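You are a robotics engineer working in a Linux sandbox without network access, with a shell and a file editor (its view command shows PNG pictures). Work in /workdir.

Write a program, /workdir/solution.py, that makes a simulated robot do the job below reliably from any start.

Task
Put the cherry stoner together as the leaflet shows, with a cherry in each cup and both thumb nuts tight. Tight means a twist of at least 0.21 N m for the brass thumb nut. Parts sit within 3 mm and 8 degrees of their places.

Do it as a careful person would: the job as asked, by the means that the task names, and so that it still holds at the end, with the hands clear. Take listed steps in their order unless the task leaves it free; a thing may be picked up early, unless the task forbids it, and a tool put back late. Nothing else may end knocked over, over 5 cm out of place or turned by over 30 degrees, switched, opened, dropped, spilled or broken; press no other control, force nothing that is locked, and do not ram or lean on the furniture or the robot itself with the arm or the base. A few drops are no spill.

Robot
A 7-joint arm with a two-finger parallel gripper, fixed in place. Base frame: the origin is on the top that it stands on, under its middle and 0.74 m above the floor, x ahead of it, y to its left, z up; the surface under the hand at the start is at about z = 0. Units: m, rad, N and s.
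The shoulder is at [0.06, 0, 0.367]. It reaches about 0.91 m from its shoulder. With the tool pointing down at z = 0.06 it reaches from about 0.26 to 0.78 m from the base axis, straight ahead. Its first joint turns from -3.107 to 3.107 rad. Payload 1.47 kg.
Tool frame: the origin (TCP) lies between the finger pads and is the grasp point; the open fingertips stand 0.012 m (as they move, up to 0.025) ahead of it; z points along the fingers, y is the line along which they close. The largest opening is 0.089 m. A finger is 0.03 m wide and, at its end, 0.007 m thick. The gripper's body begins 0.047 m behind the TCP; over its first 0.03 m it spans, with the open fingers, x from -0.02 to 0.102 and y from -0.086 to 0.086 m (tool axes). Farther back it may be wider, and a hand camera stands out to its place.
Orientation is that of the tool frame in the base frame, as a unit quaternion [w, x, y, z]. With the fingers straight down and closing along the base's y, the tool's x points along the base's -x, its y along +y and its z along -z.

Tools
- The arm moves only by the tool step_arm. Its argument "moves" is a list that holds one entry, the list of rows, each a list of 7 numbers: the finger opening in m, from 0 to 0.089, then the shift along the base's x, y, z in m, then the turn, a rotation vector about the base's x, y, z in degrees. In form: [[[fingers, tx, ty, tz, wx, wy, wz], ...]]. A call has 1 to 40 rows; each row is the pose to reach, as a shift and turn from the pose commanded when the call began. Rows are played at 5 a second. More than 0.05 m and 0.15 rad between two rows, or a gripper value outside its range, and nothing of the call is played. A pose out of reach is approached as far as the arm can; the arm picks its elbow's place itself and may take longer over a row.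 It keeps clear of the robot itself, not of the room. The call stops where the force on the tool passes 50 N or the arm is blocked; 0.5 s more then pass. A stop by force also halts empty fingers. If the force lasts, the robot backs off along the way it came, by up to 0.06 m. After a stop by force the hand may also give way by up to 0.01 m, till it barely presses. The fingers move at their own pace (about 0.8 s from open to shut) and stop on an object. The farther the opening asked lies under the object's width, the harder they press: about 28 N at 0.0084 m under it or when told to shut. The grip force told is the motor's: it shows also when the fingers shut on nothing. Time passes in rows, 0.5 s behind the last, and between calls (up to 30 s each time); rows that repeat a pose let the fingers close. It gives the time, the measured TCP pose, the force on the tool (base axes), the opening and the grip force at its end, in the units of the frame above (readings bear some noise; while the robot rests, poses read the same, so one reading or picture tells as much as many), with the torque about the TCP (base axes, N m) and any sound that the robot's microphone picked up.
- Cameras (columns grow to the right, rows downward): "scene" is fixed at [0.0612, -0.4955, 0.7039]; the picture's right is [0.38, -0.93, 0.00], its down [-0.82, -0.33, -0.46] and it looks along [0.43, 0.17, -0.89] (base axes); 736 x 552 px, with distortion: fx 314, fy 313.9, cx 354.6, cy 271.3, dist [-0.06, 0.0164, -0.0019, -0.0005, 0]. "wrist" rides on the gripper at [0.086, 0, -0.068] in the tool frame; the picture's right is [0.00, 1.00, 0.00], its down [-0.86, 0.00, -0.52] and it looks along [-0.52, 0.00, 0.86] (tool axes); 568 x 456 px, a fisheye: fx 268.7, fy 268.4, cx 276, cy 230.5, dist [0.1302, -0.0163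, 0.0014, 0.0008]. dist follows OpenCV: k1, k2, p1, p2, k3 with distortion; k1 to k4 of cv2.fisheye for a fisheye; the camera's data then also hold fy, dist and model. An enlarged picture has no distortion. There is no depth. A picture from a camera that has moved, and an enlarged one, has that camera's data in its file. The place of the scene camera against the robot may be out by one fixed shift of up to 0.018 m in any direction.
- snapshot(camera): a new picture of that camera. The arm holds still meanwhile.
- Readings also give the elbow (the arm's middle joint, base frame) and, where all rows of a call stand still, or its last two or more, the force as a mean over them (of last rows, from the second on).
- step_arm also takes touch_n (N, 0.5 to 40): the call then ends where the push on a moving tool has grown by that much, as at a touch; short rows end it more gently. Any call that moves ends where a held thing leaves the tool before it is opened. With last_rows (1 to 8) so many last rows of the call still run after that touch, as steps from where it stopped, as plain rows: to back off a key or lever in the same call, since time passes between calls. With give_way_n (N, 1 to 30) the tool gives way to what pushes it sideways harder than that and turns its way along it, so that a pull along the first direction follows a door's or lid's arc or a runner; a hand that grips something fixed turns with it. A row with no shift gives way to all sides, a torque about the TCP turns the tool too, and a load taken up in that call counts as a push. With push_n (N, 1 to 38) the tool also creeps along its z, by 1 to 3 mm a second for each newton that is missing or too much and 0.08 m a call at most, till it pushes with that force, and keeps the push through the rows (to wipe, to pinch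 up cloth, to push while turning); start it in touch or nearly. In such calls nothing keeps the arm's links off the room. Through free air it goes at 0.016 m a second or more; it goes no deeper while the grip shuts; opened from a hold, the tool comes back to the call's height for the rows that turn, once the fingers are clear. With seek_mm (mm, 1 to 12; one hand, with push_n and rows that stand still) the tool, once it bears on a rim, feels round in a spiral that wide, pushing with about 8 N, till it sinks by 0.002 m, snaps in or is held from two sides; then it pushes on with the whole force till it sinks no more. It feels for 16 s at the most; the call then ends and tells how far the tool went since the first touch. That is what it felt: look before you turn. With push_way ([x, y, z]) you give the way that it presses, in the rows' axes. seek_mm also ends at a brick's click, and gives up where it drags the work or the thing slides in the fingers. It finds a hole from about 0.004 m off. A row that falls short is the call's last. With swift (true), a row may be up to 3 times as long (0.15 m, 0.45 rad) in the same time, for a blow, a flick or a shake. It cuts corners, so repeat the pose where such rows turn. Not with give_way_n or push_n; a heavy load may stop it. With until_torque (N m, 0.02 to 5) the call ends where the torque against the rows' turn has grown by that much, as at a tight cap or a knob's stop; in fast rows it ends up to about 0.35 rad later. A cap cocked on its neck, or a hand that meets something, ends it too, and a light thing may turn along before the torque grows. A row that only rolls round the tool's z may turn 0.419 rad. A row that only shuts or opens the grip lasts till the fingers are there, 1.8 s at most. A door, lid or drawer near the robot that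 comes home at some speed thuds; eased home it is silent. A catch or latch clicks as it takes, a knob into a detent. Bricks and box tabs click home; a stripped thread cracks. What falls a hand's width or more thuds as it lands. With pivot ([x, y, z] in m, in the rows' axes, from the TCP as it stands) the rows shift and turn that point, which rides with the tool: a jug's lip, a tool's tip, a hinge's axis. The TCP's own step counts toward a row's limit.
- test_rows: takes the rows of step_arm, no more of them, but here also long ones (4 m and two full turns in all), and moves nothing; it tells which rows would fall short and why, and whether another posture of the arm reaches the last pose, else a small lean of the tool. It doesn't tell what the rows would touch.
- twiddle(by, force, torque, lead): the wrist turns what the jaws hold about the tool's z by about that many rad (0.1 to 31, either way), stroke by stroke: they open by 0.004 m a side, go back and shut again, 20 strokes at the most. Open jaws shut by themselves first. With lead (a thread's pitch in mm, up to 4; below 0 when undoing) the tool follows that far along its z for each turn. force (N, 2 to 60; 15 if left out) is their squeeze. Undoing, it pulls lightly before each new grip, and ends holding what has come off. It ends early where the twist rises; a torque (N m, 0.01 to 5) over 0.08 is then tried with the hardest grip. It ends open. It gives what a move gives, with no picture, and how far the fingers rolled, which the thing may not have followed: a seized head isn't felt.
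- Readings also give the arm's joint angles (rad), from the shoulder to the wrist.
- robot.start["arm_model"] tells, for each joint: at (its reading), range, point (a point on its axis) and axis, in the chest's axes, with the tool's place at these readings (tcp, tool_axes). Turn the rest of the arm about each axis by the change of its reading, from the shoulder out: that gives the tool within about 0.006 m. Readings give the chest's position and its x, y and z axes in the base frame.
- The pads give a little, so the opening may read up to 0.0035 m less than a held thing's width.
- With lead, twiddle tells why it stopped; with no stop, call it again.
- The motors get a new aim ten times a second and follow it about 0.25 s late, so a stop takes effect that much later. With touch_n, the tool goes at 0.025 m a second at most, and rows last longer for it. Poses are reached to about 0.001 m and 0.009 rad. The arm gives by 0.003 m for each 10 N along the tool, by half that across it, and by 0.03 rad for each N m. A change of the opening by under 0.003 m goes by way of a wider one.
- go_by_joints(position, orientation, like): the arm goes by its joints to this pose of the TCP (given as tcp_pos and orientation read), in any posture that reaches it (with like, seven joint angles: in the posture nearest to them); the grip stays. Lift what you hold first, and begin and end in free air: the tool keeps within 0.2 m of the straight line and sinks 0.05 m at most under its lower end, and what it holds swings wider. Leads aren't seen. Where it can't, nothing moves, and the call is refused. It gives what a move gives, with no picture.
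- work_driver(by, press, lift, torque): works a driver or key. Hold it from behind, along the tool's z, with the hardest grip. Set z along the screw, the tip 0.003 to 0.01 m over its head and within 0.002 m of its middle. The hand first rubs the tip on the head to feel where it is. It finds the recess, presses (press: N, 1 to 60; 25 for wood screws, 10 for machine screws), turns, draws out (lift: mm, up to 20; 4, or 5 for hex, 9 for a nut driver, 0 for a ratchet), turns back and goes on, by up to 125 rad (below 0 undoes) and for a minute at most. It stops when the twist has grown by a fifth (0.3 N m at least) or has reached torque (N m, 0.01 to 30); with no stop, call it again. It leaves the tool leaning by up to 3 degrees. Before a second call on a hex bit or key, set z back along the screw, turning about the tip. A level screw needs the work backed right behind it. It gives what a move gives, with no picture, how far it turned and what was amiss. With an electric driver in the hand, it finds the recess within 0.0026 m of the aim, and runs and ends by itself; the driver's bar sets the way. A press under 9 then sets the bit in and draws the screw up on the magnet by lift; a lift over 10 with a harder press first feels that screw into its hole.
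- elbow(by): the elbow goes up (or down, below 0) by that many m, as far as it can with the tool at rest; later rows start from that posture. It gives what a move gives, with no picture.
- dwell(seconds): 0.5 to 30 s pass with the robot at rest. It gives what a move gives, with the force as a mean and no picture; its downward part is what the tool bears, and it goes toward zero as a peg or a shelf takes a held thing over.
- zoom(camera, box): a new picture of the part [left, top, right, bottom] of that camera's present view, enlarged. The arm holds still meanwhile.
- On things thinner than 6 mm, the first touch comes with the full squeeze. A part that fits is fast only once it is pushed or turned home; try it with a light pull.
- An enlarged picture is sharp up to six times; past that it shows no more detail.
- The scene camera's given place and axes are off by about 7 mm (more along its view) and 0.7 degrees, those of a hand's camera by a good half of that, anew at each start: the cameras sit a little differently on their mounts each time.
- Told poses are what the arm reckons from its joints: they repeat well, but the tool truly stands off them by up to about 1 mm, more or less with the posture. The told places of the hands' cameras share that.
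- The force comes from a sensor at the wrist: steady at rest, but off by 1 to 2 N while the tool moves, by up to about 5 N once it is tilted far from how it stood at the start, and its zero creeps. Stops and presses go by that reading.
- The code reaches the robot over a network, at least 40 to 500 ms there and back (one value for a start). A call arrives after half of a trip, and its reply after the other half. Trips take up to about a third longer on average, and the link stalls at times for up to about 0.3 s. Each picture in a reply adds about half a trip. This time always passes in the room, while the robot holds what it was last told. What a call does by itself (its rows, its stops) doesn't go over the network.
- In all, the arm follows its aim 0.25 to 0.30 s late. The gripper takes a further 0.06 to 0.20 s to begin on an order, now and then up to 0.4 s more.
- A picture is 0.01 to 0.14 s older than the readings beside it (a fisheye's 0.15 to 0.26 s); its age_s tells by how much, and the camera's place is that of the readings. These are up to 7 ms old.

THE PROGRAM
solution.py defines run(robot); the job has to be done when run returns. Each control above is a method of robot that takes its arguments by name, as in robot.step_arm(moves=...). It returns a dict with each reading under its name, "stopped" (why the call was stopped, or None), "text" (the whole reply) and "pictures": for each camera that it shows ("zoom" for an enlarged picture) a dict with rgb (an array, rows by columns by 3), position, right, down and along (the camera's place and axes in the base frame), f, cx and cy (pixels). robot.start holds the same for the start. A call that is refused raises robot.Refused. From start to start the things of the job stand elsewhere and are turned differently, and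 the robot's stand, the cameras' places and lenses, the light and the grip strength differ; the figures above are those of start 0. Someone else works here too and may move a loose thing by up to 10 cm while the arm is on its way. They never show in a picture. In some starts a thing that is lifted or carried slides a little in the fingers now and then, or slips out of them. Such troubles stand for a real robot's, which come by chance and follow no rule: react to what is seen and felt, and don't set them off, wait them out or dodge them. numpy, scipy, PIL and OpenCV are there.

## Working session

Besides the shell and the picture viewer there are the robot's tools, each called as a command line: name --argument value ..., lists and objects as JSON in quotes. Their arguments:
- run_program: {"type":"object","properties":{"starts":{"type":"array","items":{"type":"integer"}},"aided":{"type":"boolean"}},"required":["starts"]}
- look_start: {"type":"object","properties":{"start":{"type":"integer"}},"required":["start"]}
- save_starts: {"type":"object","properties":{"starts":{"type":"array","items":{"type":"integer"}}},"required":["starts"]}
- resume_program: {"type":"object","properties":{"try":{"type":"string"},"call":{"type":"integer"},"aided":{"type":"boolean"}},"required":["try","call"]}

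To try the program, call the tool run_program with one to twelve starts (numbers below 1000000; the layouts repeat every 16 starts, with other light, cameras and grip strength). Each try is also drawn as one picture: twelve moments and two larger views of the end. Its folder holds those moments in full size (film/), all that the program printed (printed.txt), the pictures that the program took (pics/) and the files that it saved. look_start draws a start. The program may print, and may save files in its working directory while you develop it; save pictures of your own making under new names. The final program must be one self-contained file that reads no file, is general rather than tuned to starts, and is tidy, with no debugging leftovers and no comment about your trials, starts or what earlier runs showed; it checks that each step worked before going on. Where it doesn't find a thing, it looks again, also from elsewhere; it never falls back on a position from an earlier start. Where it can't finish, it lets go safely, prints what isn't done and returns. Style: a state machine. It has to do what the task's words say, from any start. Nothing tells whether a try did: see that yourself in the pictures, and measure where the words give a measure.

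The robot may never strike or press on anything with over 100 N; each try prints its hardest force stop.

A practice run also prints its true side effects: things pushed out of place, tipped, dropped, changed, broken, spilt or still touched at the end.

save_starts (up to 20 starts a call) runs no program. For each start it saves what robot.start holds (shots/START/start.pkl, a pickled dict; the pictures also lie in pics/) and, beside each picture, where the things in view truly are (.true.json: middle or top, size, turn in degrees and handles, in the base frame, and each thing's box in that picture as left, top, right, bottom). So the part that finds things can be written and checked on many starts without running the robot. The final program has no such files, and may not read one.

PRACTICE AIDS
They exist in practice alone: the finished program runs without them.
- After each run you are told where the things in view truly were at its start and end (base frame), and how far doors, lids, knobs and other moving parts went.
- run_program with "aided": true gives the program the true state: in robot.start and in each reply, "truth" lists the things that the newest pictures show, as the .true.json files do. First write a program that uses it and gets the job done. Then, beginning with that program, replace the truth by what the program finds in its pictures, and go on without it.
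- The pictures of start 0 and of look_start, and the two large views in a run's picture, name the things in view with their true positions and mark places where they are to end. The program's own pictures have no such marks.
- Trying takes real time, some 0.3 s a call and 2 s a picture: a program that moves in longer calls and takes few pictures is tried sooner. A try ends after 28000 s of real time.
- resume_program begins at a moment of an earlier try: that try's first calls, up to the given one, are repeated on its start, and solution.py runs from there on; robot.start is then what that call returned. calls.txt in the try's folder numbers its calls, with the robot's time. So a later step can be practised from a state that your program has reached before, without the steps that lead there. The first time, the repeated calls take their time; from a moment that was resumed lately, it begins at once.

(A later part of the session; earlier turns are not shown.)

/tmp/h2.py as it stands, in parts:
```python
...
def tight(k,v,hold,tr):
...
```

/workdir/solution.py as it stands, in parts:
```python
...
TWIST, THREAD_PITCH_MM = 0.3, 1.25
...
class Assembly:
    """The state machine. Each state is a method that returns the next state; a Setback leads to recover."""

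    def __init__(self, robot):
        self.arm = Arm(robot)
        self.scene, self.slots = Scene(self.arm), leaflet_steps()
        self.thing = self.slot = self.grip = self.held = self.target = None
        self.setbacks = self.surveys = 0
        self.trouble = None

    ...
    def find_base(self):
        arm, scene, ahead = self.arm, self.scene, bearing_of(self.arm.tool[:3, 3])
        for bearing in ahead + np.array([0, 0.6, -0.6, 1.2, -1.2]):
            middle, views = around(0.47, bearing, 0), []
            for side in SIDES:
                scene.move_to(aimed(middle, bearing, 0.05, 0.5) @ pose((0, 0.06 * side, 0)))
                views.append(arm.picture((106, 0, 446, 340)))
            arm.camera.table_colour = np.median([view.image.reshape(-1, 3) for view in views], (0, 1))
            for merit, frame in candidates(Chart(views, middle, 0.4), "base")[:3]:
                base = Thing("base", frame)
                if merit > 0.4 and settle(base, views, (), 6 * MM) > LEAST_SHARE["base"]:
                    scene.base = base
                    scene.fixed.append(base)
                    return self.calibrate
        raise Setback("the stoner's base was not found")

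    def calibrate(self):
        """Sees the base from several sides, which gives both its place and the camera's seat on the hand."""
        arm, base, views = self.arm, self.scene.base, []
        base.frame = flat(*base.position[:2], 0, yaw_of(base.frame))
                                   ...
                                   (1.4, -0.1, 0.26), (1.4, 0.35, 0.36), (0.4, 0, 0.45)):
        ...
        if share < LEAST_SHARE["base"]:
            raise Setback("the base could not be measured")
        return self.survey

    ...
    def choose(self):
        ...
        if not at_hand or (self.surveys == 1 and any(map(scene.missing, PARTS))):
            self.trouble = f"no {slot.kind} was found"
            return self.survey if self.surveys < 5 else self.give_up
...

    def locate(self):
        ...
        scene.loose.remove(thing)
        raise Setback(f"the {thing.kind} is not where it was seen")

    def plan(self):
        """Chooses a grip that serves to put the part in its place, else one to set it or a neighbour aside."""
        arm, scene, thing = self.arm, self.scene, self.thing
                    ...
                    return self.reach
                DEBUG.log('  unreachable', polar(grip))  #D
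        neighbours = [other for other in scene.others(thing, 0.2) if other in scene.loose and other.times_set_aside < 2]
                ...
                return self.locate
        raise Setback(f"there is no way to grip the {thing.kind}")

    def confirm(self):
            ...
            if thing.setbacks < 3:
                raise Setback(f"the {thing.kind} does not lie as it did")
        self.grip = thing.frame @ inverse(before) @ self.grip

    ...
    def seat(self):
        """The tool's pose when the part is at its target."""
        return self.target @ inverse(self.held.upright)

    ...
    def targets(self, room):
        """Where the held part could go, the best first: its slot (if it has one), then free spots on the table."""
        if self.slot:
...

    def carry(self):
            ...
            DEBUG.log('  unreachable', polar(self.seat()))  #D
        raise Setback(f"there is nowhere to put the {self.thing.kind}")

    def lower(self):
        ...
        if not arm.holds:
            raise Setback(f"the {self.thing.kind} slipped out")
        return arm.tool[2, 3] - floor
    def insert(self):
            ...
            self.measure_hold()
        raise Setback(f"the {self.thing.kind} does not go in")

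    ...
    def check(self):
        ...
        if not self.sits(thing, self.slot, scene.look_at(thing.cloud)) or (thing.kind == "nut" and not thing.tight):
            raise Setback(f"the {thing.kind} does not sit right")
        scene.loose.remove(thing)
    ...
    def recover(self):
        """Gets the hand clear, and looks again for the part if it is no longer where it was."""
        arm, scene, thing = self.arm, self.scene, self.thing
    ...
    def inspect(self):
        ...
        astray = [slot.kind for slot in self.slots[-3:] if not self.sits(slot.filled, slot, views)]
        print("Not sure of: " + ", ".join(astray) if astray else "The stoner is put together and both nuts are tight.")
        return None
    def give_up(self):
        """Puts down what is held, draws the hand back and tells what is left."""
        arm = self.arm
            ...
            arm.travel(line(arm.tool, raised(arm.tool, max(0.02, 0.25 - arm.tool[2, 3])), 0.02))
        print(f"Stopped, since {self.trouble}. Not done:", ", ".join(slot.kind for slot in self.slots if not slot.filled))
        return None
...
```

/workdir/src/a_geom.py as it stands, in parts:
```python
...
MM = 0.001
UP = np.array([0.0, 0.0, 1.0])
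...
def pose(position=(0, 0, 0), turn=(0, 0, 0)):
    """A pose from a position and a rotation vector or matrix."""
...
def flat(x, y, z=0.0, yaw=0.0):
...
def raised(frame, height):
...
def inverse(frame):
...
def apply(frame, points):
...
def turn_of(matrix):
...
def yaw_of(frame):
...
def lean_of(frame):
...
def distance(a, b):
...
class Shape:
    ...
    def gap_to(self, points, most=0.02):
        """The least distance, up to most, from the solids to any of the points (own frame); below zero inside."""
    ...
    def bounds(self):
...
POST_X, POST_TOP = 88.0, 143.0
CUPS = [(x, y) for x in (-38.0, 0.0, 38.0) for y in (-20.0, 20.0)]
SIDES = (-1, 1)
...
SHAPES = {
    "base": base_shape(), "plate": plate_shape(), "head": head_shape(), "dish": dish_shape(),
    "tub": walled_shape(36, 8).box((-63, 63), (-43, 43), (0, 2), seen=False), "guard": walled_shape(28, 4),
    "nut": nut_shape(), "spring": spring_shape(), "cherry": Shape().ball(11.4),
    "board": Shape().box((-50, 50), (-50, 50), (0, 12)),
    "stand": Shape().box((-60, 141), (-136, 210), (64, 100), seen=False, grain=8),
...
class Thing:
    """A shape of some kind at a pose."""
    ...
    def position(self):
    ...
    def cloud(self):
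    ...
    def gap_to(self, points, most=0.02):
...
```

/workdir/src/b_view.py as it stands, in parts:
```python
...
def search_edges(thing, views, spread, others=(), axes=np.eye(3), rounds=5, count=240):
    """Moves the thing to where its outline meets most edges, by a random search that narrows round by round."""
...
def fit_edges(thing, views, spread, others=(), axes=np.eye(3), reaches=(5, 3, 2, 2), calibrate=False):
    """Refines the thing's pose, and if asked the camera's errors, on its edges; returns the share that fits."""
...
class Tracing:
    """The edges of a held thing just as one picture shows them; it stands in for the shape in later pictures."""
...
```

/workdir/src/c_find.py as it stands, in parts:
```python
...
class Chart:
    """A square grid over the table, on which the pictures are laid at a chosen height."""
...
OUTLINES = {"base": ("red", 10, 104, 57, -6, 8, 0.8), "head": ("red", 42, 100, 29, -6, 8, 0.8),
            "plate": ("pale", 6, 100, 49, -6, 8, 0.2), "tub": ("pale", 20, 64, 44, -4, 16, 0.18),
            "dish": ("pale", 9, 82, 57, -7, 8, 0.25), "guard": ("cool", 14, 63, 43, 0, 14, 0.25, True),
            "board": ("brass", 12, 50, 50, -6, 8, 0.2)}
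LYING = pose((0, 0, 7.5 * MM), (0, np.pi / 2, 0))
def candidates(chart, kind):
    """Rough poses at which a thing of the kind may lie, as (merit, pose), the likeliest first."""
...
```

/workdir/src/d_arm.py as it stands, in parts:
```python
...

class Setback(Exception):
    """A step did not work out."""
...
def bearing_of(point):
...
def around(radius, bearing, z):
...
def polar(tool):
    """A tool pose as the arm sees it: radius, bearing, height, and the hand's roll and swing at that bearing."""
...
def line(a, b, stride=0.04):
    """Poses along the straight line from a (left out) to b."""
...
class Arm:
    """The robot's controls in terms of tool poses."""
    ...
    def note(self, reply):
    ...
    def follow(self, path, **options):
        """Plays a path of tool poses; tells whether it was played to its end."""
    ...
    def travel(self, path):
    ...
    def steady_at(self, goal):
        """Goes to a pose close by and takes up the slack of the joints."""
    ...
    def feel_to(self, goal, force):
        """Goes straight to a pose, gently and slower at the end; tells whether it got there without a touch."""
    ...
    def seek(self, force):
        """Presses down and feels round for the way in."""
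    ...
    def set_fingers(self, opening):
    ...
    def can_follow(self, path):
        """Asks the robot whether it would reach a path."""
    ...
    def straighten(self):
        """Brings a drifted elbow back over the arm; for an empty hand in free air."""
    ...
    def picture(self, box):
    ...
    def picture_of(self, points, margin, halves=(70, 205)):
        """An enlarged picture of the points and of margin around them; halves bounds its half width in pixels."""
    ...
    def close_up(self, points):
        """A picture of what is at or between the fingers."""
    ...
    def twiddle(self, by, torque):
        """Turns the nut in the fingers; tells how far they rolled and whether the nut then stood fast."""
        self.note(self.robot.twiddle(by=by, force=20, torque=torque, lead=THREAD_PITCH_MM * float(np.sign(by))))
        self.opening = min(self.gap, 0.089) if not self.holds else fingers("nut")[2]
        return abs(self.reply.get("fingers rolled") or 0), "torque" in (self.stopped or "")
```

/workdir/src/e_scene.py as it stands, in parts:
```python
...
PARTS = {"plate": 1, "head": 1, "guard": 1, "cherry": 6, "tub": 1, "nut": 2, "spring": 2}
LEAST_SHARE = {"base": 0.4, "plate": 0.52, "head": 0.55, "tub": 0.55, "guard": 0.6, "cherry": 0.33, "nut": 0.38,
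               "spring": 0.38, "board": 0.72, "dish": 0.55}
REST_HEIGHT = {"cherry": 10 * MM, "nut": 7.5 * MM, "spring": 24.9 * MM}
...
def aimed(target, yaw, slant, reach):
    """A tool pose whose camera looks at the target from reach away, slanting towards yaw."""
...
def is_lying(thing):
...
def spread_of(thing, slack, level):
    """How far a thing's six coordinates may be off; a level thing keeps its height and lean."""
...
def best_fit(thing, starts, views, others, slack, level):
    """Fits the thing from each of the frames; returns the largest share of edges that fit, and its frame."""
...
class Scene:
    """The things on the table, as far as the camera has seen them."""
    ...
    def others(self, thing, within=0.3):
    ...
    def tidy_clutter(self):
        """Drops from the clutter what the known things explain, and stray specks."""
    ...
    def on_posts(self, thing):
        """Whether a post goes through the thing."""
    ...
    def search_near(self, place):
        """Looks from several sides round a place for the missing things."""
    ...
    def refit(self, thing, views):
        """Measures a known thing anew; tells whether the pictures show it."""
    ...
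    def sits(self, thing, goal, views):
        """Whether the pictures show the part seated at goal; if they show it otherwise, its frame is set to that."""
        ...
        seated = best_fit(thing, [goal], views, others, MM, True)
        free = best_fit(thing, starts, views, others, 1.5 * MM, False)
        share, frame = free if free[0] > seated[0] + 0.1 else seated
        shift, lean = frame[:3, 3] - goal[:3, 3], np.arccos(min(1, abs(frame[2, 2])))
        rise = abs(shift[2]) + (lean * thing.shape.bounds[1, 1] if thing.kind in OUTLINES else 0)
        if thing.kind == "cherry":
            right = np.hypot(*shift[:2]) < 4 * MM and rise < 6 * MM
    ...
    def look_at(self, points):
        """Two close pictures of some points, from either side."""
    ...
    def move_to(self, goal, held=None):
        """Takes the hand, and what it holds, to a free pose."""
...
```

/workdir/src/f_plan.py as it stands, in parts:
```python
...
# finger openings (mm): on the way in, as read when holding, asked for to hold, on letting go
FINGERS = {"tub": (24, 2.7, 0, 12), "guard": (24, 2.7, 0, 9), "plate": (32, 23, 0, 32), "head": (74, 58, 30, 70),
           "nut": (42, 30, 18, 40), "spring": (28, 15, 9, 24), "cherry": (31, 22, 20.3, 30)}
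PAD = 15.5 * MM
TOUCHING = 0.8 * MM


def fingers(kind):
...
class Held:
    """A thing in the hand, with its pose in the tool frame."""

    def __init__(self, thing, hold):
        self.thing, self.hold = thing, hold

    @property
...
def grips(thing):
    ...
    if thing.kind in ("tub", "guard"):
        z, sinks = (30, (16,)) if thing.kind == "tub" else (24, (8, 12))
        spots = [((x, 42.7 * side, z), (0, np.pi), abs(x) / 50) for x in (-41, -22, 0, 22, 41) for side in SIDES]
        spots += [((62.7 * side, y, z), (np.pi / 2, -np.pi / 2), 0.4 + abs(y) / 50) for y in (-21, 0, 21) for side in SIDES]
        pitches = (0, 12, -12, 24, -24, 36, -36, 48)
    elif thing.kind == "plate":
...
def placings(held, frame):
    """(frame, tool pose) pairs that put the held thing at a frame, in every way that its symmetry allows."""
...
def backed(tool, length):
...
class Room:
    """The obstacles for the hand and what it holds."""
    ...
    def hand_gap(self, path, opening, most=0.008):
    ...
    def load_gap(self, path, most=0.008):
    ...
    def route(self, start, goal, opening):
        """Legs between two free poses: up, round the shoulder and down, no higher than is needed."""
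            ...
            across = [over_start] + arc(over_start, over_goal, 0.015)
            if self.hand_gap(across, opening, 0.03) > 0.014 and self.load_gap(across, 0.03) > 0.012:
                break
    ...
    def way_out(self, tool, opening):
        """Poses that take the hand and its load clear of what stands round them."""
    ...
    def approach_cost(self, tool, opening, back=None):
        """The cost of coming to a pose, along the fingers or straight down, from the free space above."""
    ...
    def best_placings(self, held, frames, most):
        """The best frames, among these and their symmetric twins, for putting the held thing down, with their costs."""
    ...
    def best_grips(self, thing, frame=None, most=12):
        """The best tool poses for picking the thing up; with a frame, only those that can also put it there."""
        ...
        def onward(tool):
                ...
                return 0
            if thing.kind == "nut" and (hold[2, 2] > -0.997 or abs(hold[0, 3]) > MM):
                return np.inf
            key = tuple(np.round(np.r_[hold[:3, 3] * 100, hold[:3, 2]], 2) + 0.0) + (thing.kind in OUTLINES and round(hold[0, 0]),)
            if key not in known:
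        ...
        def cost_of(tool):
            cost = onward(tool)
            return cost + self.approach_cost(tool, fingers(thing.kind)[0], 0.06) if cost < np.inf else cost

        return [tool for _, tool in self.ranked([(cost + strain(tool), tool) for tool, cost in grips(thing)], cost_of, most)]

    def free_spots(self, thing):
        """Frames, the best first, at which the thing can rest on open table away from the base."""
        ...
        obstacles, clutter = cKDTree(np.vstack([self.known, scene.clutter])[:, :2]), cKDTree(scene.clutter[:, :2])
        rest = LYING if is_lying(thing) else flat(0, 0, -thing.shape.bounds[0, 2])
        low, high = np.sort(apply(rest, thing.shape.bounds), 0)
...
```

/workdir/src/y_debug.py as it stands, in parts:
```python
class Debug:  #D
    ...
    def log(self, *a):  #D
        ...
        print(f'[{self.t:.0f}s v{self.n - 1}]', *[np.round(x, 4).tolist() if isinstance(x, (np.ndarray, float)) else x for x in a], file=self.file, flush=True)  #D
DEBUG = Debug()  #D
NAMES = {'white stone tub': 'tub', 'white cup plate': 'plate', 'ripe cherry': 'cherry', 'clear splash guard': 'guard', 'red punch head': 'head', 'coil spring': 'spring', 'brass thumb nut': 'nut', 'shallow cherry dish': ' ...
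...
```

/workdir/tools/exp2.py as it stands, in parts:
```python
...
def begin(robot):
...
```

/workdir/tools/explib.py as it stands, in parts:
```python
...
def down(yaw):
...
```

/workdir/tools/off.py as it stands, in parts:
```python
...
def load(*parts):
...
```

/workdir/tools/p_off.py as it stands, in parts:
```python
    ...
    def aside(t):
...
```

```bash
cd /workdir && python - <<'EOF'
def sub(f,a,b):
    s=open(f).read(); assert s.count(a)==1,(f,a,s.count(a)); open(f,'w').write(s.replace(a,b))
f='src/e_scene.py'
sub(f,'''        free = best_fit(thing, starts, views, others, 1.5 * MM, False)
''','''        free = best_fit(thing, starts, views, others, 1.5 * MM, False)
        if max(seated[0], free[0]) < 0.68 and thing.kind in OUTLINES:
            starts = [start @ flat(x * 5 * MM, y * 5 * MM) for start in starts for x in SIDES for y in SIDES]
            free = best_fit(thing, [free[1]] + starts, views, others, 3 * MM, False)
''')
f='src/d_arm.py'
sub(f,'''        self.note(self.robot.twiddle(by=by, force=20, torque=torque, lead=THREAD_PITCH_MM * float(np.sign(by))))
        self.opening = min(self.gap, 0.089) if not self.holds else fingers("nut")[2]
''','''        self.note(self.robot.twiddle(by=by, force=20, torque=torque, lead=THREAD_PITCH_MM * float(np.sign(by))))
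''')
sub(f,'''class Setback(Exception):''','''THREAD_PITCH_MM = 1.25


class Setback(Exception):''')
f='src/f_plan.py'
sub(f,'"guard": (24, 2.7, 0, 9)','"guard": (24, 2.7, 0, 7.5)')
sub(f,'''    """A thing in the hand, with its pose in the tool frame."""

    def __init__(self, thing, hold):
        self.thing, self.hold = thing, hold
''','''    """A thing in the hand, with its pose in the tool frame and the tracing of its edges."""

    def __init__(self, thing, hold, tracing=None):
        self.thing, self.hold, self.tracing, self.slides = thing, hold, tracing, 0
''')
sub(f,'''        z, sinks = (30, (16,)) if thing.kind == "tub" else (24, (8, 12))
        spots = [((x, 42.7 * side, z), (0, np.pi), abs(x) / 50) for x in (-41, -22, 0, 22, 41) for side in SIDES]
        spots += [((62.7 * side, y, z), (np.pi / 2, -np.pi / 2), 0.4 + abs(y) / 50) for y in (-21, 0, 21) for side in SIDES]
''','''        z, sinks = (30, (16,)) if thing.kind == "tub" else (23, (10,))
        spots = [((x, 42.7 * side, z), (0, np.pi), abs(x) / 20) for x in (-41, -22, 0, 22, 41) for side in SIDES]
        spots += [((62.7 * side, y, z), (np.pi / 2, -np.pi / 2), 0.8 + abs(y) / 20) for y in (-21, 0, 21) for side in SIDES]
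''')
sub(f,'''            if thing.kind == "nut" and (hold[2, 2] > -0.997 or abs(hold[0, 3]) > MM):
                return np.inf
''','''            if thing.kind in SQUARE_GRIP and (hold[2, 2] > -0.997 or lean_of(thing.frame) > 0.15):
                return np.inf
''')
sub(f,'''TOUCHING = 0.8 * MM
''','''TOUCHING = 0.8 * MM
SQUARE_GRIP = ("nut", "tub", "guard")
''')
sub(f,'''            cost = onward(tool)
            return cost + self.approach_cost(tool, fingers(thing.kind)[0], 0.06) if cost < np.inf else cost
''','''            cost = onward(tool)
            if cost == np.inf or self.hand_gap([tool], fingers(thing.kind)[1]) <= TOUCHING:
                return np.inf
            return cost + self.approach_cost(tool, fingers(thing.kind)[0], 0.06)
''')
sub(f,"self.load_gap(across, 0.03) > 0.012","self.load_gap(across, 0.03) > 0.016")
sub(f,"rest = LYING if is_lying(thing) else flat(0, 0, -thing.shape.bounds[0, 2])","rest = LYING if is_lying(thing) else flat(0, 0, REST_HEIGHT.get(thing.kind, 0))")
EOF
cat > src/g_machine.py <<'EOF'


# ---------------------------------------------------------------- the job

class Slot:
    """A part's place on the base and how the part goes in, all in mm.

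    It is lowered from hover above its place and let go at release above it, or at most short above that.
    ridge is the height of the rim round a pocket.
    """

    def __init__(self, kind, place, hover, release=0.0, short=3.0, ridge=0.0):
        self.kind, self.place, self.filled = kind, pose(np.array(place) * MM), None
        self.hover, self.release, self.short, self.ridge = hover * MM, release * MM, short * MM, ridge * MM


def leaflet_steps():
    posts = [POST_X * side for side in SIDES]
    return [Slot("tub", (0, 0, 10), hover=22, short=4, ridge=7.5), Slot("plate", (0, 0, 46), hover=105),
            *(Slot("cherry", (x, y, 62.3), hover=24, release=4.5) for x, y in CUPS),
            Slot("guard", (0, 0, 52), hover=30, short=4, ridge=6),
            *(Slot("spring", (x, 0, 94.9), hover=82, short=12) for x in posts),
            Slot("head", (0, 0, 83.5), hover=32),
            *(Slot("nut", (x, 0, 135), hover=15, release=8) for x in posts)]


SNUG_TWIST, TIGHT_TWIST = 0.07, 0.3
CHERRY_OPENINGS, CHERRY_MOST_SQUEEZE = np.array([20.3, 18.3, 16.8]) * MM, 8.0
MOST_SETBACKS = 30


class Assembly:
    """The state machine. Each state is a method that returns the next state; a Setback leads to recover."""

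    def __init__(self, robot):
        self.arm = Arm(robot)
        self.scene, self.slots = Scene(self.arm), leaflet_steps()
        self.thing = self.slot = self.grip = self.held = self.target = self.trouble = None
        self.setbacks = self.surveys = 0

    def run(self):
        state = self.find_base
        while state:
            DEBUG.state(self, state)  #D
            try:
                state = state()
            except (Setback, self.arm.robot.Refused) as trouble:
                DEBUG.log('SETBACK', state.__name__, self.thing and self.thing.kind, str(trouble)[:160], self.arm.tool[:3, 3])  #D
                self.setbacks, self.trouble = self.setbacks + 1, str(trouble)
                state = self.recover if self.setbacks < MOST_SETBACKS and self.scene.base else self.give_up

    # ---- getting to know the table

    def find_base(self):
        arm, scene, ahead = self.arm, self.scene, bearing_of(self.arm.tool[:3, 3])
        for bearing in ahead + np.array([0, 0.6, -0.6, 1.2, -1.2]):
            middle, views = around(0.47, bearing, 0), []
            for side in SIDES:
                scene.move_to(aimed(middle, bearing, 0.05, 0.5) @ pose((0, 0.06 * side, 0)))
                views.append(arm.picture((106, 0, 446, 340)))
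            arm.camera.table_colour = np.median([view.image.reshape(-1, 3) for view in views], (0, 1))
            for merit, frame in candidates(Chart(views, middle, 0.4), "base")[:3]:
                base = Thing("base", frame)
                share, base.frame = best_fit(base, [frame], views, (), 6 * MM, False)
                if merit > 0.4 and share > LEAST_SHARE["base"]:
                    scene.base = base
                    scene.fixed.append(base)
                    return self.calibrate
        raise Setback("the stoner's base was not found")

    def calibrate(self):
        """Sees the base from several sides, which gives both its place and the camera's seat on the hand."""
        arm, base, views = self.arm, self.scene.base, []
        base.frame = flat(*base.position[:2], 0, yaw_of(base.frame))
        for turn, slant, reach in ((-1.4, 0.35, 0.36), (-1.4, -0.1, 0.26), (0, 0.35, 0.3), (0, -0.15, 0.26),
                                   (1.4, -0.1, 0.26), (1.4, 0.35, 0.36), (0.4, 0, 0.45)):
            self.scene.move_to(aimed(base.position + 0.04 * UP, bearing_of(base.position) + turn, slant, reach))
            views.append(arm.picture_of(base.cloud, 0.015))
        spread = (0.01, 0.01, 0, 0, 0, 0.05)
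        share = fit_edges(base, views, spread, reaches=(24, 16, 12, 8, 6, 4, 3, 2, 2), calibrate=True)
        DEBUG.log('base', share, base.position, np.degrees(yaw_of(base.frame)), arm.camera.error * 1000)  #D
        if share < LEAST_SHARE["base"]:
            raise Setback("the base could not be measured")
        return self.survey

    def survey(self):
        self.scene.survey(wide=self.surveys % 2 == 1)
        self.surveys += 1
        return self.choose

    # ---- finding a part and taking it

    def frame_of(self, slot):
        return self.scene.base.frame @ slot.place

    def crowds_base(self, thing):
        beyond = np.abs(apply(inverse(self.scene.base.frame), thing.cloud)[:, :2]) - self.scene.base.shape.boxes[0][1, :2]
        return np.linalg.norm(np.maximum(beyond, 0), axis=1).min() < (0.028 if thing.kind in ("nut", "spring") else 0.004)

    def choose(self):
        """Takes up the leaflet's next step; a loose part that lies on the base is set aside first."""
        scene, slot = self.scene, next((slot for slot in self.slots if not slot.filled), None)
        self.arm.straighten()
        if slot is None:
            self.slot = next((slot for slot in self.slots if slot.kind == "nut" and not slot.filled.tight), None)
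            self.thing = self.slot and self.slot.filled
            return self.plan if self.slot else self.inspect
        at_hand = [thing for thing in scene.loose if thing.kind == slot.kind]
        if not at_hand or (self.surveys == 1 and not self.slots[0].filled and any(map(scene.missing, PARTS))):
            self.trouble = f"no {slot.kind} was found"
            return self.survey if self.surveys < 5 else self.give_up
        goal = self.frame_of(slot)
        wanted = min(at_hand, key=lambda thing: 0.3 * thing.setbacks + distance(thing.frame, goal)
                     - self.crowds_base(thing) - 10 * scene.on_posts(thing))
        in_the_way = [thing for thing in scene.loose
                      if thing is not wanted and thing.times_set_aside < 2 and self.crowds_base(thing)]
        in_the_way.sort(key=lambda thing: thing.setbacks - thing.cloud[:, 2].max())
        self.thing, self.slot = (in_the_way[0], None) if in_the_way and not scene.on_posts(wanted) else (wanted, slot)
        return self.locate

    def locate(self):
        scene, thing = self.scene, self.thing
        if scene.refit(thing, scene.look_at(thing.cloud)):
            scene.tidy_clutter()
            return self.plan
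        scene.loose.remove(thing)
        raise Setback(f"the {thing.kind} is not where it was seen")

    def plan(self):
        """Chooses a grip that serves to put the part in its place, else one to set it or a neighbour aside."""
        arm, scene, thing = self.arm, self.scene, self.thing
        room = Room(scene, without=[thing])
        for slot in dict.fromkeys([self.slot, None]):
            for grip in room.best_grips(thing, raised(self.frame_of(slot), slot.release) if slot else None):
                legs = Room(scene).route(arm.tool, backed(grip, 0.06), fingers(thing.kind)[0])
                if arm.can_follow(sum(legs, []) + [grip]):
                    self.grip, self.slot = grip, self.slot if scene.on_posts(thing) else slot
                    DEBUG.log('  grip', polar(grip), 'gap', room.hand_gap([grip], fingers(thing.kind)[0]), 'slot', slot is not None)  #D
                    return self.reach
                DEBUG.log('  unreachable', polar(grip))  #D
        neighbours = [other for other in scene.others(thing, 0.2) if other in scene.loose and other.times_set_aside < 2]
        for other in sorted(neighbours, key=lambda other: other.gap_to(thing.cloud, 0.2)):
            if Room(scene, without=[thing, other]).best_grips(thing, most=1):
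                self.thing, self.slot = other, None
                other.times_set_aside += 1
                return self.locate
        raise Setback(f"there is no way to grip the {thing.kind}")

    def confirm(self, view):
        """Checks that the part still lies as it was measured, and moves the grip along with a small change."""
        thing, before = self.thing, self.thing.frame
        share = fit_edges(thing, [view], spread_of(thing, 1.5 * MM, True), self.scene.others(thing), reaches=(9, 6, 4, 3))
        DEBUG.log('  confirm', share, (thing.position - before[:3, 3]) * 1000, DEBUG.error(thing))  #D
        if share < 0.8 * LEAST_SHARE[thing.kind] or distance(thing.frame, before) > 3.5 * MM:
            thing.frame = before
            if thing.setbacks % 4 < 3:
                raise Setback(f"the {thing.kind} does not lie as it did")
        self.grip = thing.frame @ inverse(before) @ self.grip

    def reach(self):
        arm, thing = self.arm, self.thing
        arm.opening = fingers(thing.kind)[0]
        self.scene.move_to(backed(self.grip, 0.06))
        self.confirm(arm.close_up(thing.cloud))
        arm.steady_at(backed(self.grip, 0.06))
        if not arm.feel_to(self.grip, 4) and distance(arm.tool, self.grip) > 2.5 * MM:
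            raise Setback(f"the hand met something on its way to the {thing.kind}")
        self.confirm(arm.close_up(thing.cloud))
        arm.steady_at(self.grip)
        return self.grasp

    def grasp(self):
        arm, thing = self.arm, self.thing
        _, width, squeezed, _ = fingers(thing.kind)
        for opening in CHERRY_OPENINGS if thing.kind == "cherry" else [squeezed]:
            arm.set_fingers(opening)
            if arm.squeeze > 1.8:
                break
        DEBUG.log('  shut', arm.gap * 1000, arm.squeeze)  #D
        if not arm.holds or abs(arm.gap - width) > 4.5 * MM or (thing.kind == "cherry" and arm.squeeze > CHERRY_MOST_SQUEEZE):
            raise Setback(f"the fingers did not close on the {thing.kind} alone")
        if thing.kind == "nut" and self.slot and self.scene.on_posts(thing):
            self.target = raised(self.frame_of(self.slot), self.slot.release)
            return self.tighten
        view = arm.close_up(thing.cloud)
        self.confirm(view)
        planned, off = inverse(self.grip) @ thing.frame, inverse(view.tool) @ self.grip
        hold = pose(off[:3, 3] * (1, 0, 1), turn_of(off) * (0, 1, 0)) @ planned
        self.held = Held(thing, hold, Tracing(Thing(thing.kind, view.tool @ hold), view))
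        if self.slot and self.scene.on_posts(thing):
            self.target = min(placings(self.held, self.frame_of(self.slot)),
                              key=lambda placing: np.linalg.norm(turn_of(placing[1] @ inverse(arm.tool))))[0]
            return self.push_home
        return self.lift

    def lift(self):
        arm = self.arm
        way = Room(self.scene, self.held).way_out(arm.tool, arm.gap)
        path = [step for a, b in zip([arm.tool] + way, way) for step in line(a, b, 5 * MM)]
        if not arm.follow(path, touch_n=14):
            if arm.holds:
                self.held = None
            raise Setback(f"the {self.thing.kind} did not come up")
        return self.carry

    # ---- putting it in

    def has_slid(self):
        """Whether the part has moved in the fingers; if so, the hold is measured anew."""
        arm, held, kind = self.arm, self.held, self.thing.kind
        if not arm.holds:
            raise Setback(f"the {kind} slipped out")
        view = arm.close_up(apply(arm.tool @ held.hold, self.thing.shape.cloud))
        kept, slid = (Thing(kind, view.tool @ held.hold, held.tracing) for _ in range(2))
        axes, free = view.tool[:3, :3], np.r_[1, 1, 1, [kind != "cherry"] * 2, kind in OUTLINES] * MM
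        kept_share = fit_edges(kept, [view], free * (0.3, 0.3, 0.3, 4, 4, 2), axes=axes, reaches=(3, 2.5, 2.5))
        search_edges(slid, [view], free * (3, 0.3, 4, 4, 60, 2), axes=axes, rounds=7, count=600)
        slid_share = fit_edges(slid, [view], free * (1, 0.3, 1, 4, 20, 2), axes=axes, reaches=(4, 3, 2.5, 2.5))
        change = inverse(view.tool) @ slid.frame
        DEBUG.log('  hold', len(held.tracing.edges[0]), kept_share, slid_share, (change - held.hold)[:3, 3] * 1000, np.degrees(turn_of(change @ inverse(held.hold))).round(1), DEBUG.error(Thing(kind, view.tool @ held.hold)), arm.gap * 1000, arm.squeeze)  #D
        if slid_share < max(kept_share + 0.25, 0.55) or held.slides > 5:
            return False
        held.hold, held.slides = change, held.slides + 1
        return True

    def seat(self):
        """The tool's pose when the part is at its target."""
        return self.target @ inverse(self.held.upright)

    def hover(self):
        return raised(self.seat(), self.slot.hover if self.slot else 0.025)

    def targets(self, room):
        """Where the held part could go, the best first: its slot (if it has one), then free spots on the table."""
        if self.slot:
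            for _, target in room.best_placings(self.held, [raised(self.frame_of(self.slot), self.slot.release)], 8):
                yield self.slot, target
        for frame in itertools.islice(room.free_spots(self.thing), 20):
            for _, target in room.best_placings(self.held, [frame], 2):
                yield None, target

    def carry(self):
        arm, room = self.arm, Room(self.scene, self.held)
        for self.slot, self.target in self.targets(room):
            legs = room.route(arm.tool, self.hover(), arm.gap)
            if arm.can_follow(sum(legs, []) + [self.seat()]):
                DEBUG.log('  seat', polar(self.seat()), 'slot', self.slot is not None, 'top', max([0] + [leg[-1][2, 3] for leg in legs]))  #D
                for leg in legs:
                    arm.travel(leg)
                if self.has_slid():
                    return self.carry
                return self.put_down if not self.slot or self.slot.kind == "cherry" else self.insert
            DEBUG.log('  unreachable', polar(self.seat()))  #D
        raise Setback(f"there is nowhere to put the {self.thing.kind}")

    def lower(self):
        """Lowers the part till it touches; tells how far it is then over its seat."""
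        arm, floor = self.arm, self.seat()[2, 3]
        beyond = -MM if self.thing.kind == "cherry" else 2 * MM
        if arm.tool[2, 3] > floor - beyond + MM:
            arm.feel_to(raised(arm.tool, floor - beyond - arm.tool[2, 3]), 4)
        DEBUG.log('  lowered', (arm.tool[:3, 3] - self.seat()[:3, 3]) * 1000, arm.reply['force'], arm.reply['torque'], (arm.stopped or '')[:60], arm.gap * 1000)  #D
        if not arm.holds:
            raise Setback(f"the {self.thing.kind} slipped out")
        return arm.tool[2, 3] - floor

    def back_up(self):
        arm = self.arm
        if not arm.feel_to(raised(arm.tool, self.hover()[2, 3] - arm.tool[2, 3]), 14) and not arm.holds:
            raise Setback(f"the {self.thing.kind} slipped out")
        return not arm.stopped

    def put_down(self):
        """Sets a part on the table, or a cherry in its cup."""
        self.arm.steady_at(self.hover())
        if self.lower() > (9 if self.thing.kind in OUTLINES else 6) * MM:
            self.back_up()
            raise Setback(f"something is in the way of the {self.thing.kind}")
        return self.release

    def cornered(self, height, offset, tilt):
        """The tool's pose when the corner by the fingers is lowest, at height and by offset nearer to its ridges."""
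        x, y = np.where(inverse(self.held.hold)[:2, 3] < 0, -1, 1)
        corner = self.thing.shape.bounds[1] * (x, y, 0)
        tipped = pose(corner + (x * offset, y * offset, height), (-0.08 * y * tilt, 0.055 * x * tilt, 0)) @ pose(-corner)
        return self.target @ tipped @ inverse(self.held.hold)

    def tip_into_pocket(self):
        """Dips one corner into the pocket, draws it to the ridges there and levels the part."""
        arm, dipped = self.arm, self.slot.ridge - 3 * MM
        arm.travel(line(arm.tool, self.cornered(self.slot.hover - 6 * MM, -2.5 * MM, 1), 3 * MM))
        arm.steady_at(self.cornered(self.slot.hover - 6 * MM, -2.5 * MM, 1))
        if not arm.feel_to(self.cornered(dipped, -2.5 * MM, 1), 4) and distance(arm.tool, self.cornered(dipped, -2.5 * MM, 1)) > 2 * MM:
            return np.inf
        arm.follow([self.cornered(dipped, offset * MM, 1) for offset in (-1.5, -0.6, 0.2, 0.8, 0.8)]
                   + [self.cornered(dipped, 0.8 * MM, tilt) for tilt in np.linspace(0.85, 0, 7)]
                   + [self.cornered(dipped - MM, 0.2 * MM, 0)], touch_n=12)
        DEBUG.log('  tipped', (arm.tool[:3, 3] - self.seat()[:3, 3]) * 1000, arm.reply['force'], arm.reply['torque'], (arm.stopped or '')[:60])  #D
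        return np.inf if arm.stopped else self.lower()

    def slide_down_posts(self):
        """Lowers the part, and feels for the way on wherever it catches; tells how far it stays over its seat."""
        short = self.lower()
        for _ in range(3):
            if short <= self.slot.short:
                break
            self.arm.seek(7)
            DEBUG.log('  seek', (self.arm.tool[:3, 3] - self.seat()[:3, 3]) * 1000, (self.arm.stopped or '')[:90])  #D
            short, before = self.lower(), short
            if short > before - MM:
                break
        return short

    def insert(self):
        for _ in range(3):
            self.arm.steady_at(self.hover())
            if (self.tip_into_pocket() if self.slot.ridge else self.slide_down_posts()) <= self.slot.short:
                return self.tighten if self.slot.kind == "nut" else self.release
            if not self.back_up():
                return self.release
            if self.has_slid():
                return self.carry
        raise Setback(f"the {self.thing.kind} does not go in")

    def push_home(self):
        """Levels a part that hangs on the posts and works it down."""
        arm = self.arm
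        arm.follow(line(arm.tool, raised(self.seat(), arm.tool[2, 3] - self.seat()[2, 3] + 2 * MM), MM), touch_n=14)
        return self.release if self.slide_down_posts() <= self.slot.short or not self.back_up() else self.insert

    def run_down(self, twist):
        """Screws the nut down to a twist; tells how far the fingers rolled, or None if it never stood fast."""
        total = 0.0
        for _ in range(6):
            rolled, fast = self.arm.twiddle(25, twist)
            DEBUG.log('  twiddle', twist, rolled, self.arm.stopped, (self.arm.tool[:3, 3] - self.target[:3, 3]) * 1000, np.array(self.arm.joints))  #D
            total += rolled
            if fast:
                return total
        return None

    def tighten(self):
        """A nut that is tightened alone levers the far end of the stack up, so the first one is left a little slack."""
        nut = self.thing
        other = next((slot.filled for slot in self.slots if slot.kind == "nut" and slot is not self.slot), None)
        rolled = self.run_down(TIGHT_TWIST if other else SNUG_TWIST)
        if rolled is not None and other:
            nut.tight = self.run_down(TIGHT_TWIST) is not None
            other.tight = other.tight and rolled < 0.7
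        elif rolled is not None:
            self.arm.twiddle(-4.5, TIGHT_TWIST)
            DEBUG.log('  twiddle back', self.arm.reply.get('fingers rolled'), self.arm.stopped, self.arm.gap)  #D
        return self.release

    def release(self):
        arm, thing = self.arm, self.thing
        arm.set_fingers(fingers(thing.kind)[3])
        thing.frame, self.held = raised(self.target, -self.slot.release if self.slot else 0), None
        arm.travel(line(arm.tool, raised(arm.tool, 0.03), 0.008))
        if self.slot:
            return self.check
        thing.times_set_aside += 1
        return self.choose

    def check(self):
        scene, thing, slot = self.scene, self.thing, self.slot
        right = scene.sits(thing, thing.frame, scene.look_at(thing.cloud))
        scene.loose, scene.placed = ([other for other in things if other is not thing] for things in (scene.loose, scene.placed))
        (scene.placed if right else scene.loose).append(thing)
        slot.filled = thing if right else None
        if not right:
            raise Setback(f"the {thing.kind} does not sit right")
        return self.choose

    # ---- setbacks and the end

    def recover(self):
        """Gets the hand clear, and looks again for the part if it is no longer where it was."""
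        arm, scene, thing = self.arm, self.scene, self.thing
        if thing is None:
            return self.calibrate if not self.surveys else self.choose
        thing.setbacks += 1
        if self.held and arm.holds:
            self.slot = None
            return self.carry
        if self.held:
            thing.frame, self.held = arm.tool @ self.held.hold, None
            scene.loose.remove(thing)
        arm.set_fingers(max(arm.opening, fingers(thing.kind)[3]))
        if arm.tool[2, 3] < 0.2:
            arm.feel_to(backed(arm.tool, 0.05), 14)
        if thing not in scene.loose + scene.placed:
            scene.search_near(thing.position)
        return self.choose

    def inspect(self):
        views = self.scene.look_at(self.scene.base.cloud)
        astray = [slot.kind for slot in self.slots[-3:] if not self.scene.sits(slot.filled, self.frame_of(slot), views)]
        print("Not sure of: " + ", ".join(astray) if astray else "The stoner is put together and both nuts are tight.")
        return None

    def give_up(self):
        """Puts down what is held, draws the hand back and tells what is left."""
        arm = self.arm
        with contextlib.suppress(Setback, arm.robot.Refused):
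            if self.held and arm.holds:
                arm.feel_to(raised(arm.tool, -arm.tool[2, 3]), 3)
            if arm.holds:
                arm.set_fingers(fingers(self.thing.kind)[3])
            arm.feel_to(raised(arm.tool, max(0.02, 0.25 - arm.tool[2, 3])), 14)
        left = [slot.kind for slot in self.slots if not slot.filled or (slot.kind == "nut" and not slot.filled.tight)]
        print(f"Stopped, since {self.trouble}. Not done:", ", ".join(left))
        return None


def run(robot):
    robot = DEBUG.begin(robot)  #D
    if robot is None: return  #D
    Assembly(robot).run()
EOF
python - <<'EOF'
s=open('/workdir/src/y_debug.py').read()
s=s.replace("DEBUG = Debug()  #D",'''    def begin(self, robot):  #D
        self.robot = robot = Traced(robot)  #D
        if 'arm_model' in robot.start: pickle.dump(dict(robot.start), open('start.pkl', 'wb')); return robot  #D
        import base64, io, zlib  #D
        u = pickle.Unpickler(io.BytesIO(zlib.decompress(base64.b64decode(RESUME))))  #D
        u.persistent_load = lambda k: robot if k == 'robot' else SHAPES[k[6:]] if k.startswith('shape ') else globals()[k]  #D
        job, name, robot.n = u.load()  #D
        job.find_base = getattr(job, name); job.run()  #D
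    def state(self, job, state):  #D
        self.log('>', state.__name__, job.thing and job.thing.kind, job.slot is not None, 'call', self.robot.n)  #D
        os.makedirs('states', exist_ok=True); job.__dict__.pop('find_base', None)  #D
        job.arm.camera.lens = {k: v for k, v in job.arm.camera.lens.items() if k != 'rgb'}  #D
        job.arm.reply = {k: v for k, v in job.arm.reply.items() if k not in ('pictures', 'truth')}  #D
        if state.__name__ in ('plan', 'grasp', 'release', 'lift'): return  #D
        ids = {id(self.robot): 'robot', **{id(v): 'shape ' + k for k, v in SHAPES.items()}, **{id(v): k for k, v in globals().items() if isinstance(v, type) and v.__module__ == __name__}}  #D
        with open(f'states/{self.robot.n:04d}_{state.__name__}.pkl', 'wb') as f:  #D
            p = pickle.Pickler(f); p.persistent_id = lambda o: ids.get(id(o)); p.dump((job, state.__name__, self.robot.n))  #D
class Traced:  #D
    def __init__(self, robot): self.r, self.n, self.f, self.start, self.Refused = robot, 0, open('trace.txt', 'w'), robot.start, robot.Refused  #D
    def __getattr__(self, name):  #D
        def call(**k):  #D
            self.n += 1; m = k.get('moves', [[]])[0]  #D
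            head = f"{self.n} {name} {len(m) or ''} {np.round(np.array(m[-1]) * ([1e3] * 4 + [1] * 3), 1).tolist() if m else ''} { {a: b for a, b in k.items() if a != 'moves'} or ''}"  #D
            try: r = getattr(self.r, name)(**k)  #D
            except self.Refused as e: print(head, 'REFUSED', e, file=self.f, flush=True); raise  #D
            if 'tcp_pos' in r: DEBUG.t = r['t']; head += f" -> {r['t']:.0f}s {np.round(np.array(r['tcp_pos']) * 1e3, 1).tolist()} F{r['force']} T{r['torque']} gap {r['finger_gap'] * 1e3:.1f} {r['gripper_force']}N {r.get('stopped') or ''} {r.get('sound') or r.get('sounds') or ''}"  #D
            extra = [l for l in r.get('text', '').splitlines() if any(w in l for w in ('sound', 'heard', 'fall short', 'fell short'))]  #D
            print(head.replace(', ', ','), *extra[:2], file=self.f, flush=True); return r  #D
        return call  #D
DEBUG = Debug()  #D''')
open('/workdir/src/y_debug.py','w').write(s)
EOF
cat tools/build.py; cat tools/p_off.py
```

```text
"""build.py [final] [parts=abcd] [extra files]: concatenates src into solution.py"""
import sys,glob
args=sys.argv[1:]; final='final' in args; parts=[a[6:] for a in args if a.startswith('parts=')]
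files=[f for f in sorted(glob.glob('/workdir/src/*.py')) if not parts or f.split('/')[-1][0] in parts[0]]+[a for a in args if a.endswith('.py')]
text=''.join(open(f).read() for f in files)
if final: text=''.join(l for l in text.splitlines(True) if not l.rstrip().endswith('#D'))
compile(text,'s','exec'); open('/workdir/solution.py','w').write(text); print(len(text.splitlines()),'lines')
"""Offline dry run of the planner on the saved surveys."""
import sys,time,os; sys.path.insert(0,'/workdir/tools')
from off import *
G=load('a','b','c','d','e','f','g','y'); globals().update({k:v for k,v in G.items() if not k.startswith('__')})
DEBUG.log=lambda *a: None
for n in eval(sys.argv[1]):
    f=f'/tmp/sc{n}.pkl'
    if not os.path.exists(f):
        cam,V,T,b,s,ch=survey2(G,f'runs/019_start{n}'); S=Scene(None); S.base=b; S.fixed.append(b); S.map_surface(zip(V[::2],V[1::2]))
        S.identify(Chart(V,(0.4,-.1),0.6),['dish','board',*PARTS]); S.tidy_clutter()
        pickle.dump((S.surface,S.clutter,[(t.kind,t.frame) for t in S.fixed+S.loose]),open(f,'wb'))
    su,cl,L=pickle.load(open(f,'rb')); S=Scene(None); S.surface,S.clutter=su,cl; S.fixed=[]
    for k,fr in L:
        t=Thing(k,fr); low=t.cloud[:,2].min()
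        if k in OUTLINES: t.frame=flat(*t.position[:2],0,yaw_of(fr))
        elif k=='cherry': t.frame[2,3]=.014
        elif low<.005: t.frame=raised(fr,-low)
        (S.loose if k in PARTS else S.fixed).append(t)
    S.base=[t for t in S.fixed if t.kind=='base'][0]
    A=Assembly.__new__(Assembly); A.scene=S; out=[]; t0=time.time()
    def aside(t):
        R=Room(S,without=[t]); g=R.best_grips(t,None)
        if not g: out.append(f'!!NOGRIP {t.kind}'); return
        h=Held(t,inverse(g[0])@t.frame); R=Room(S,h); fr=next(R.free_spots(t)); c,tg=R.best_placings(h,[fr],1)[0]; t.frame=tg; out.append(f'aside:{t.kind}(p{np.degrees(np.arccos(min(1,-g[0][2,2]))):.0f})->{np.round(tg[:2,3],2)}')
    for t in list(S.loose):
        if A.crowds_base(t): aside(t)
    for slot in leaflet_steps():
        goal=A.frame_of(slot); t=min([t for t in S.loose if t.kind==slot.kind],key=lambda t:distance(t.frame,goal)); R=Room(S,without=[t]); g=R.best_grips(t,raised(goal,slot.release))
        if len(sys.argv)>2 and t.kind==sys.argv[2]:
            V=[(c+strain(x),R.hand_gap([x],fingers(t.kind)[0]),R.approach_cost(x,fingers(t.kind)[0],.06)) for x,c in grips(t) if strain(x)<9]; print(t.position.round(3),' '.join(f'{a:.1f}/{b*1e3:.0f}/{c:.1f}' for a,b,c in V[::2]))
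        if not g: aside(t); g=R.best_grips(t,raised(goal,slot.release))
        if not g: out.append(f'!!FAIL {t.kind}')
        else:
            h=Held(t,inverse(g[0])@t.frame); R2=Room(S,h); P=R2.best_placings(h,[raised(goal,slot.release)],1)
            if not P: out.append(f'!!NOPLACE {t.kind}')
            else:
                seat=P[0][1]@inverse(h.upright); w=R2.way_out(g[0],fingers(t.kind)[1]); legs=R2.route(w[-1],raised(seat,slot.hover),fingers(t.kind)[1])
                out.append(f"{t.kind[:2]}:p{np.degrees(np.arccos(min(1,-g[0][2,2]))):.0f}g{R.hand_gap([g[0]],fingers(t.kind)[0])*1e3:.0f}/{R2.hand_gap([seat],fingers(t.kind)[3])*1e3:.0f}h{max(l[-1][2,3] for l in legs)*100:.0f}"+('S' if len(w)>1 else ''))
        S.loose.remove(t); S.placed.append(t); t.frame=goal
    print(n,f'{time.time()-t0:.0f}s',' '.join(out))
```

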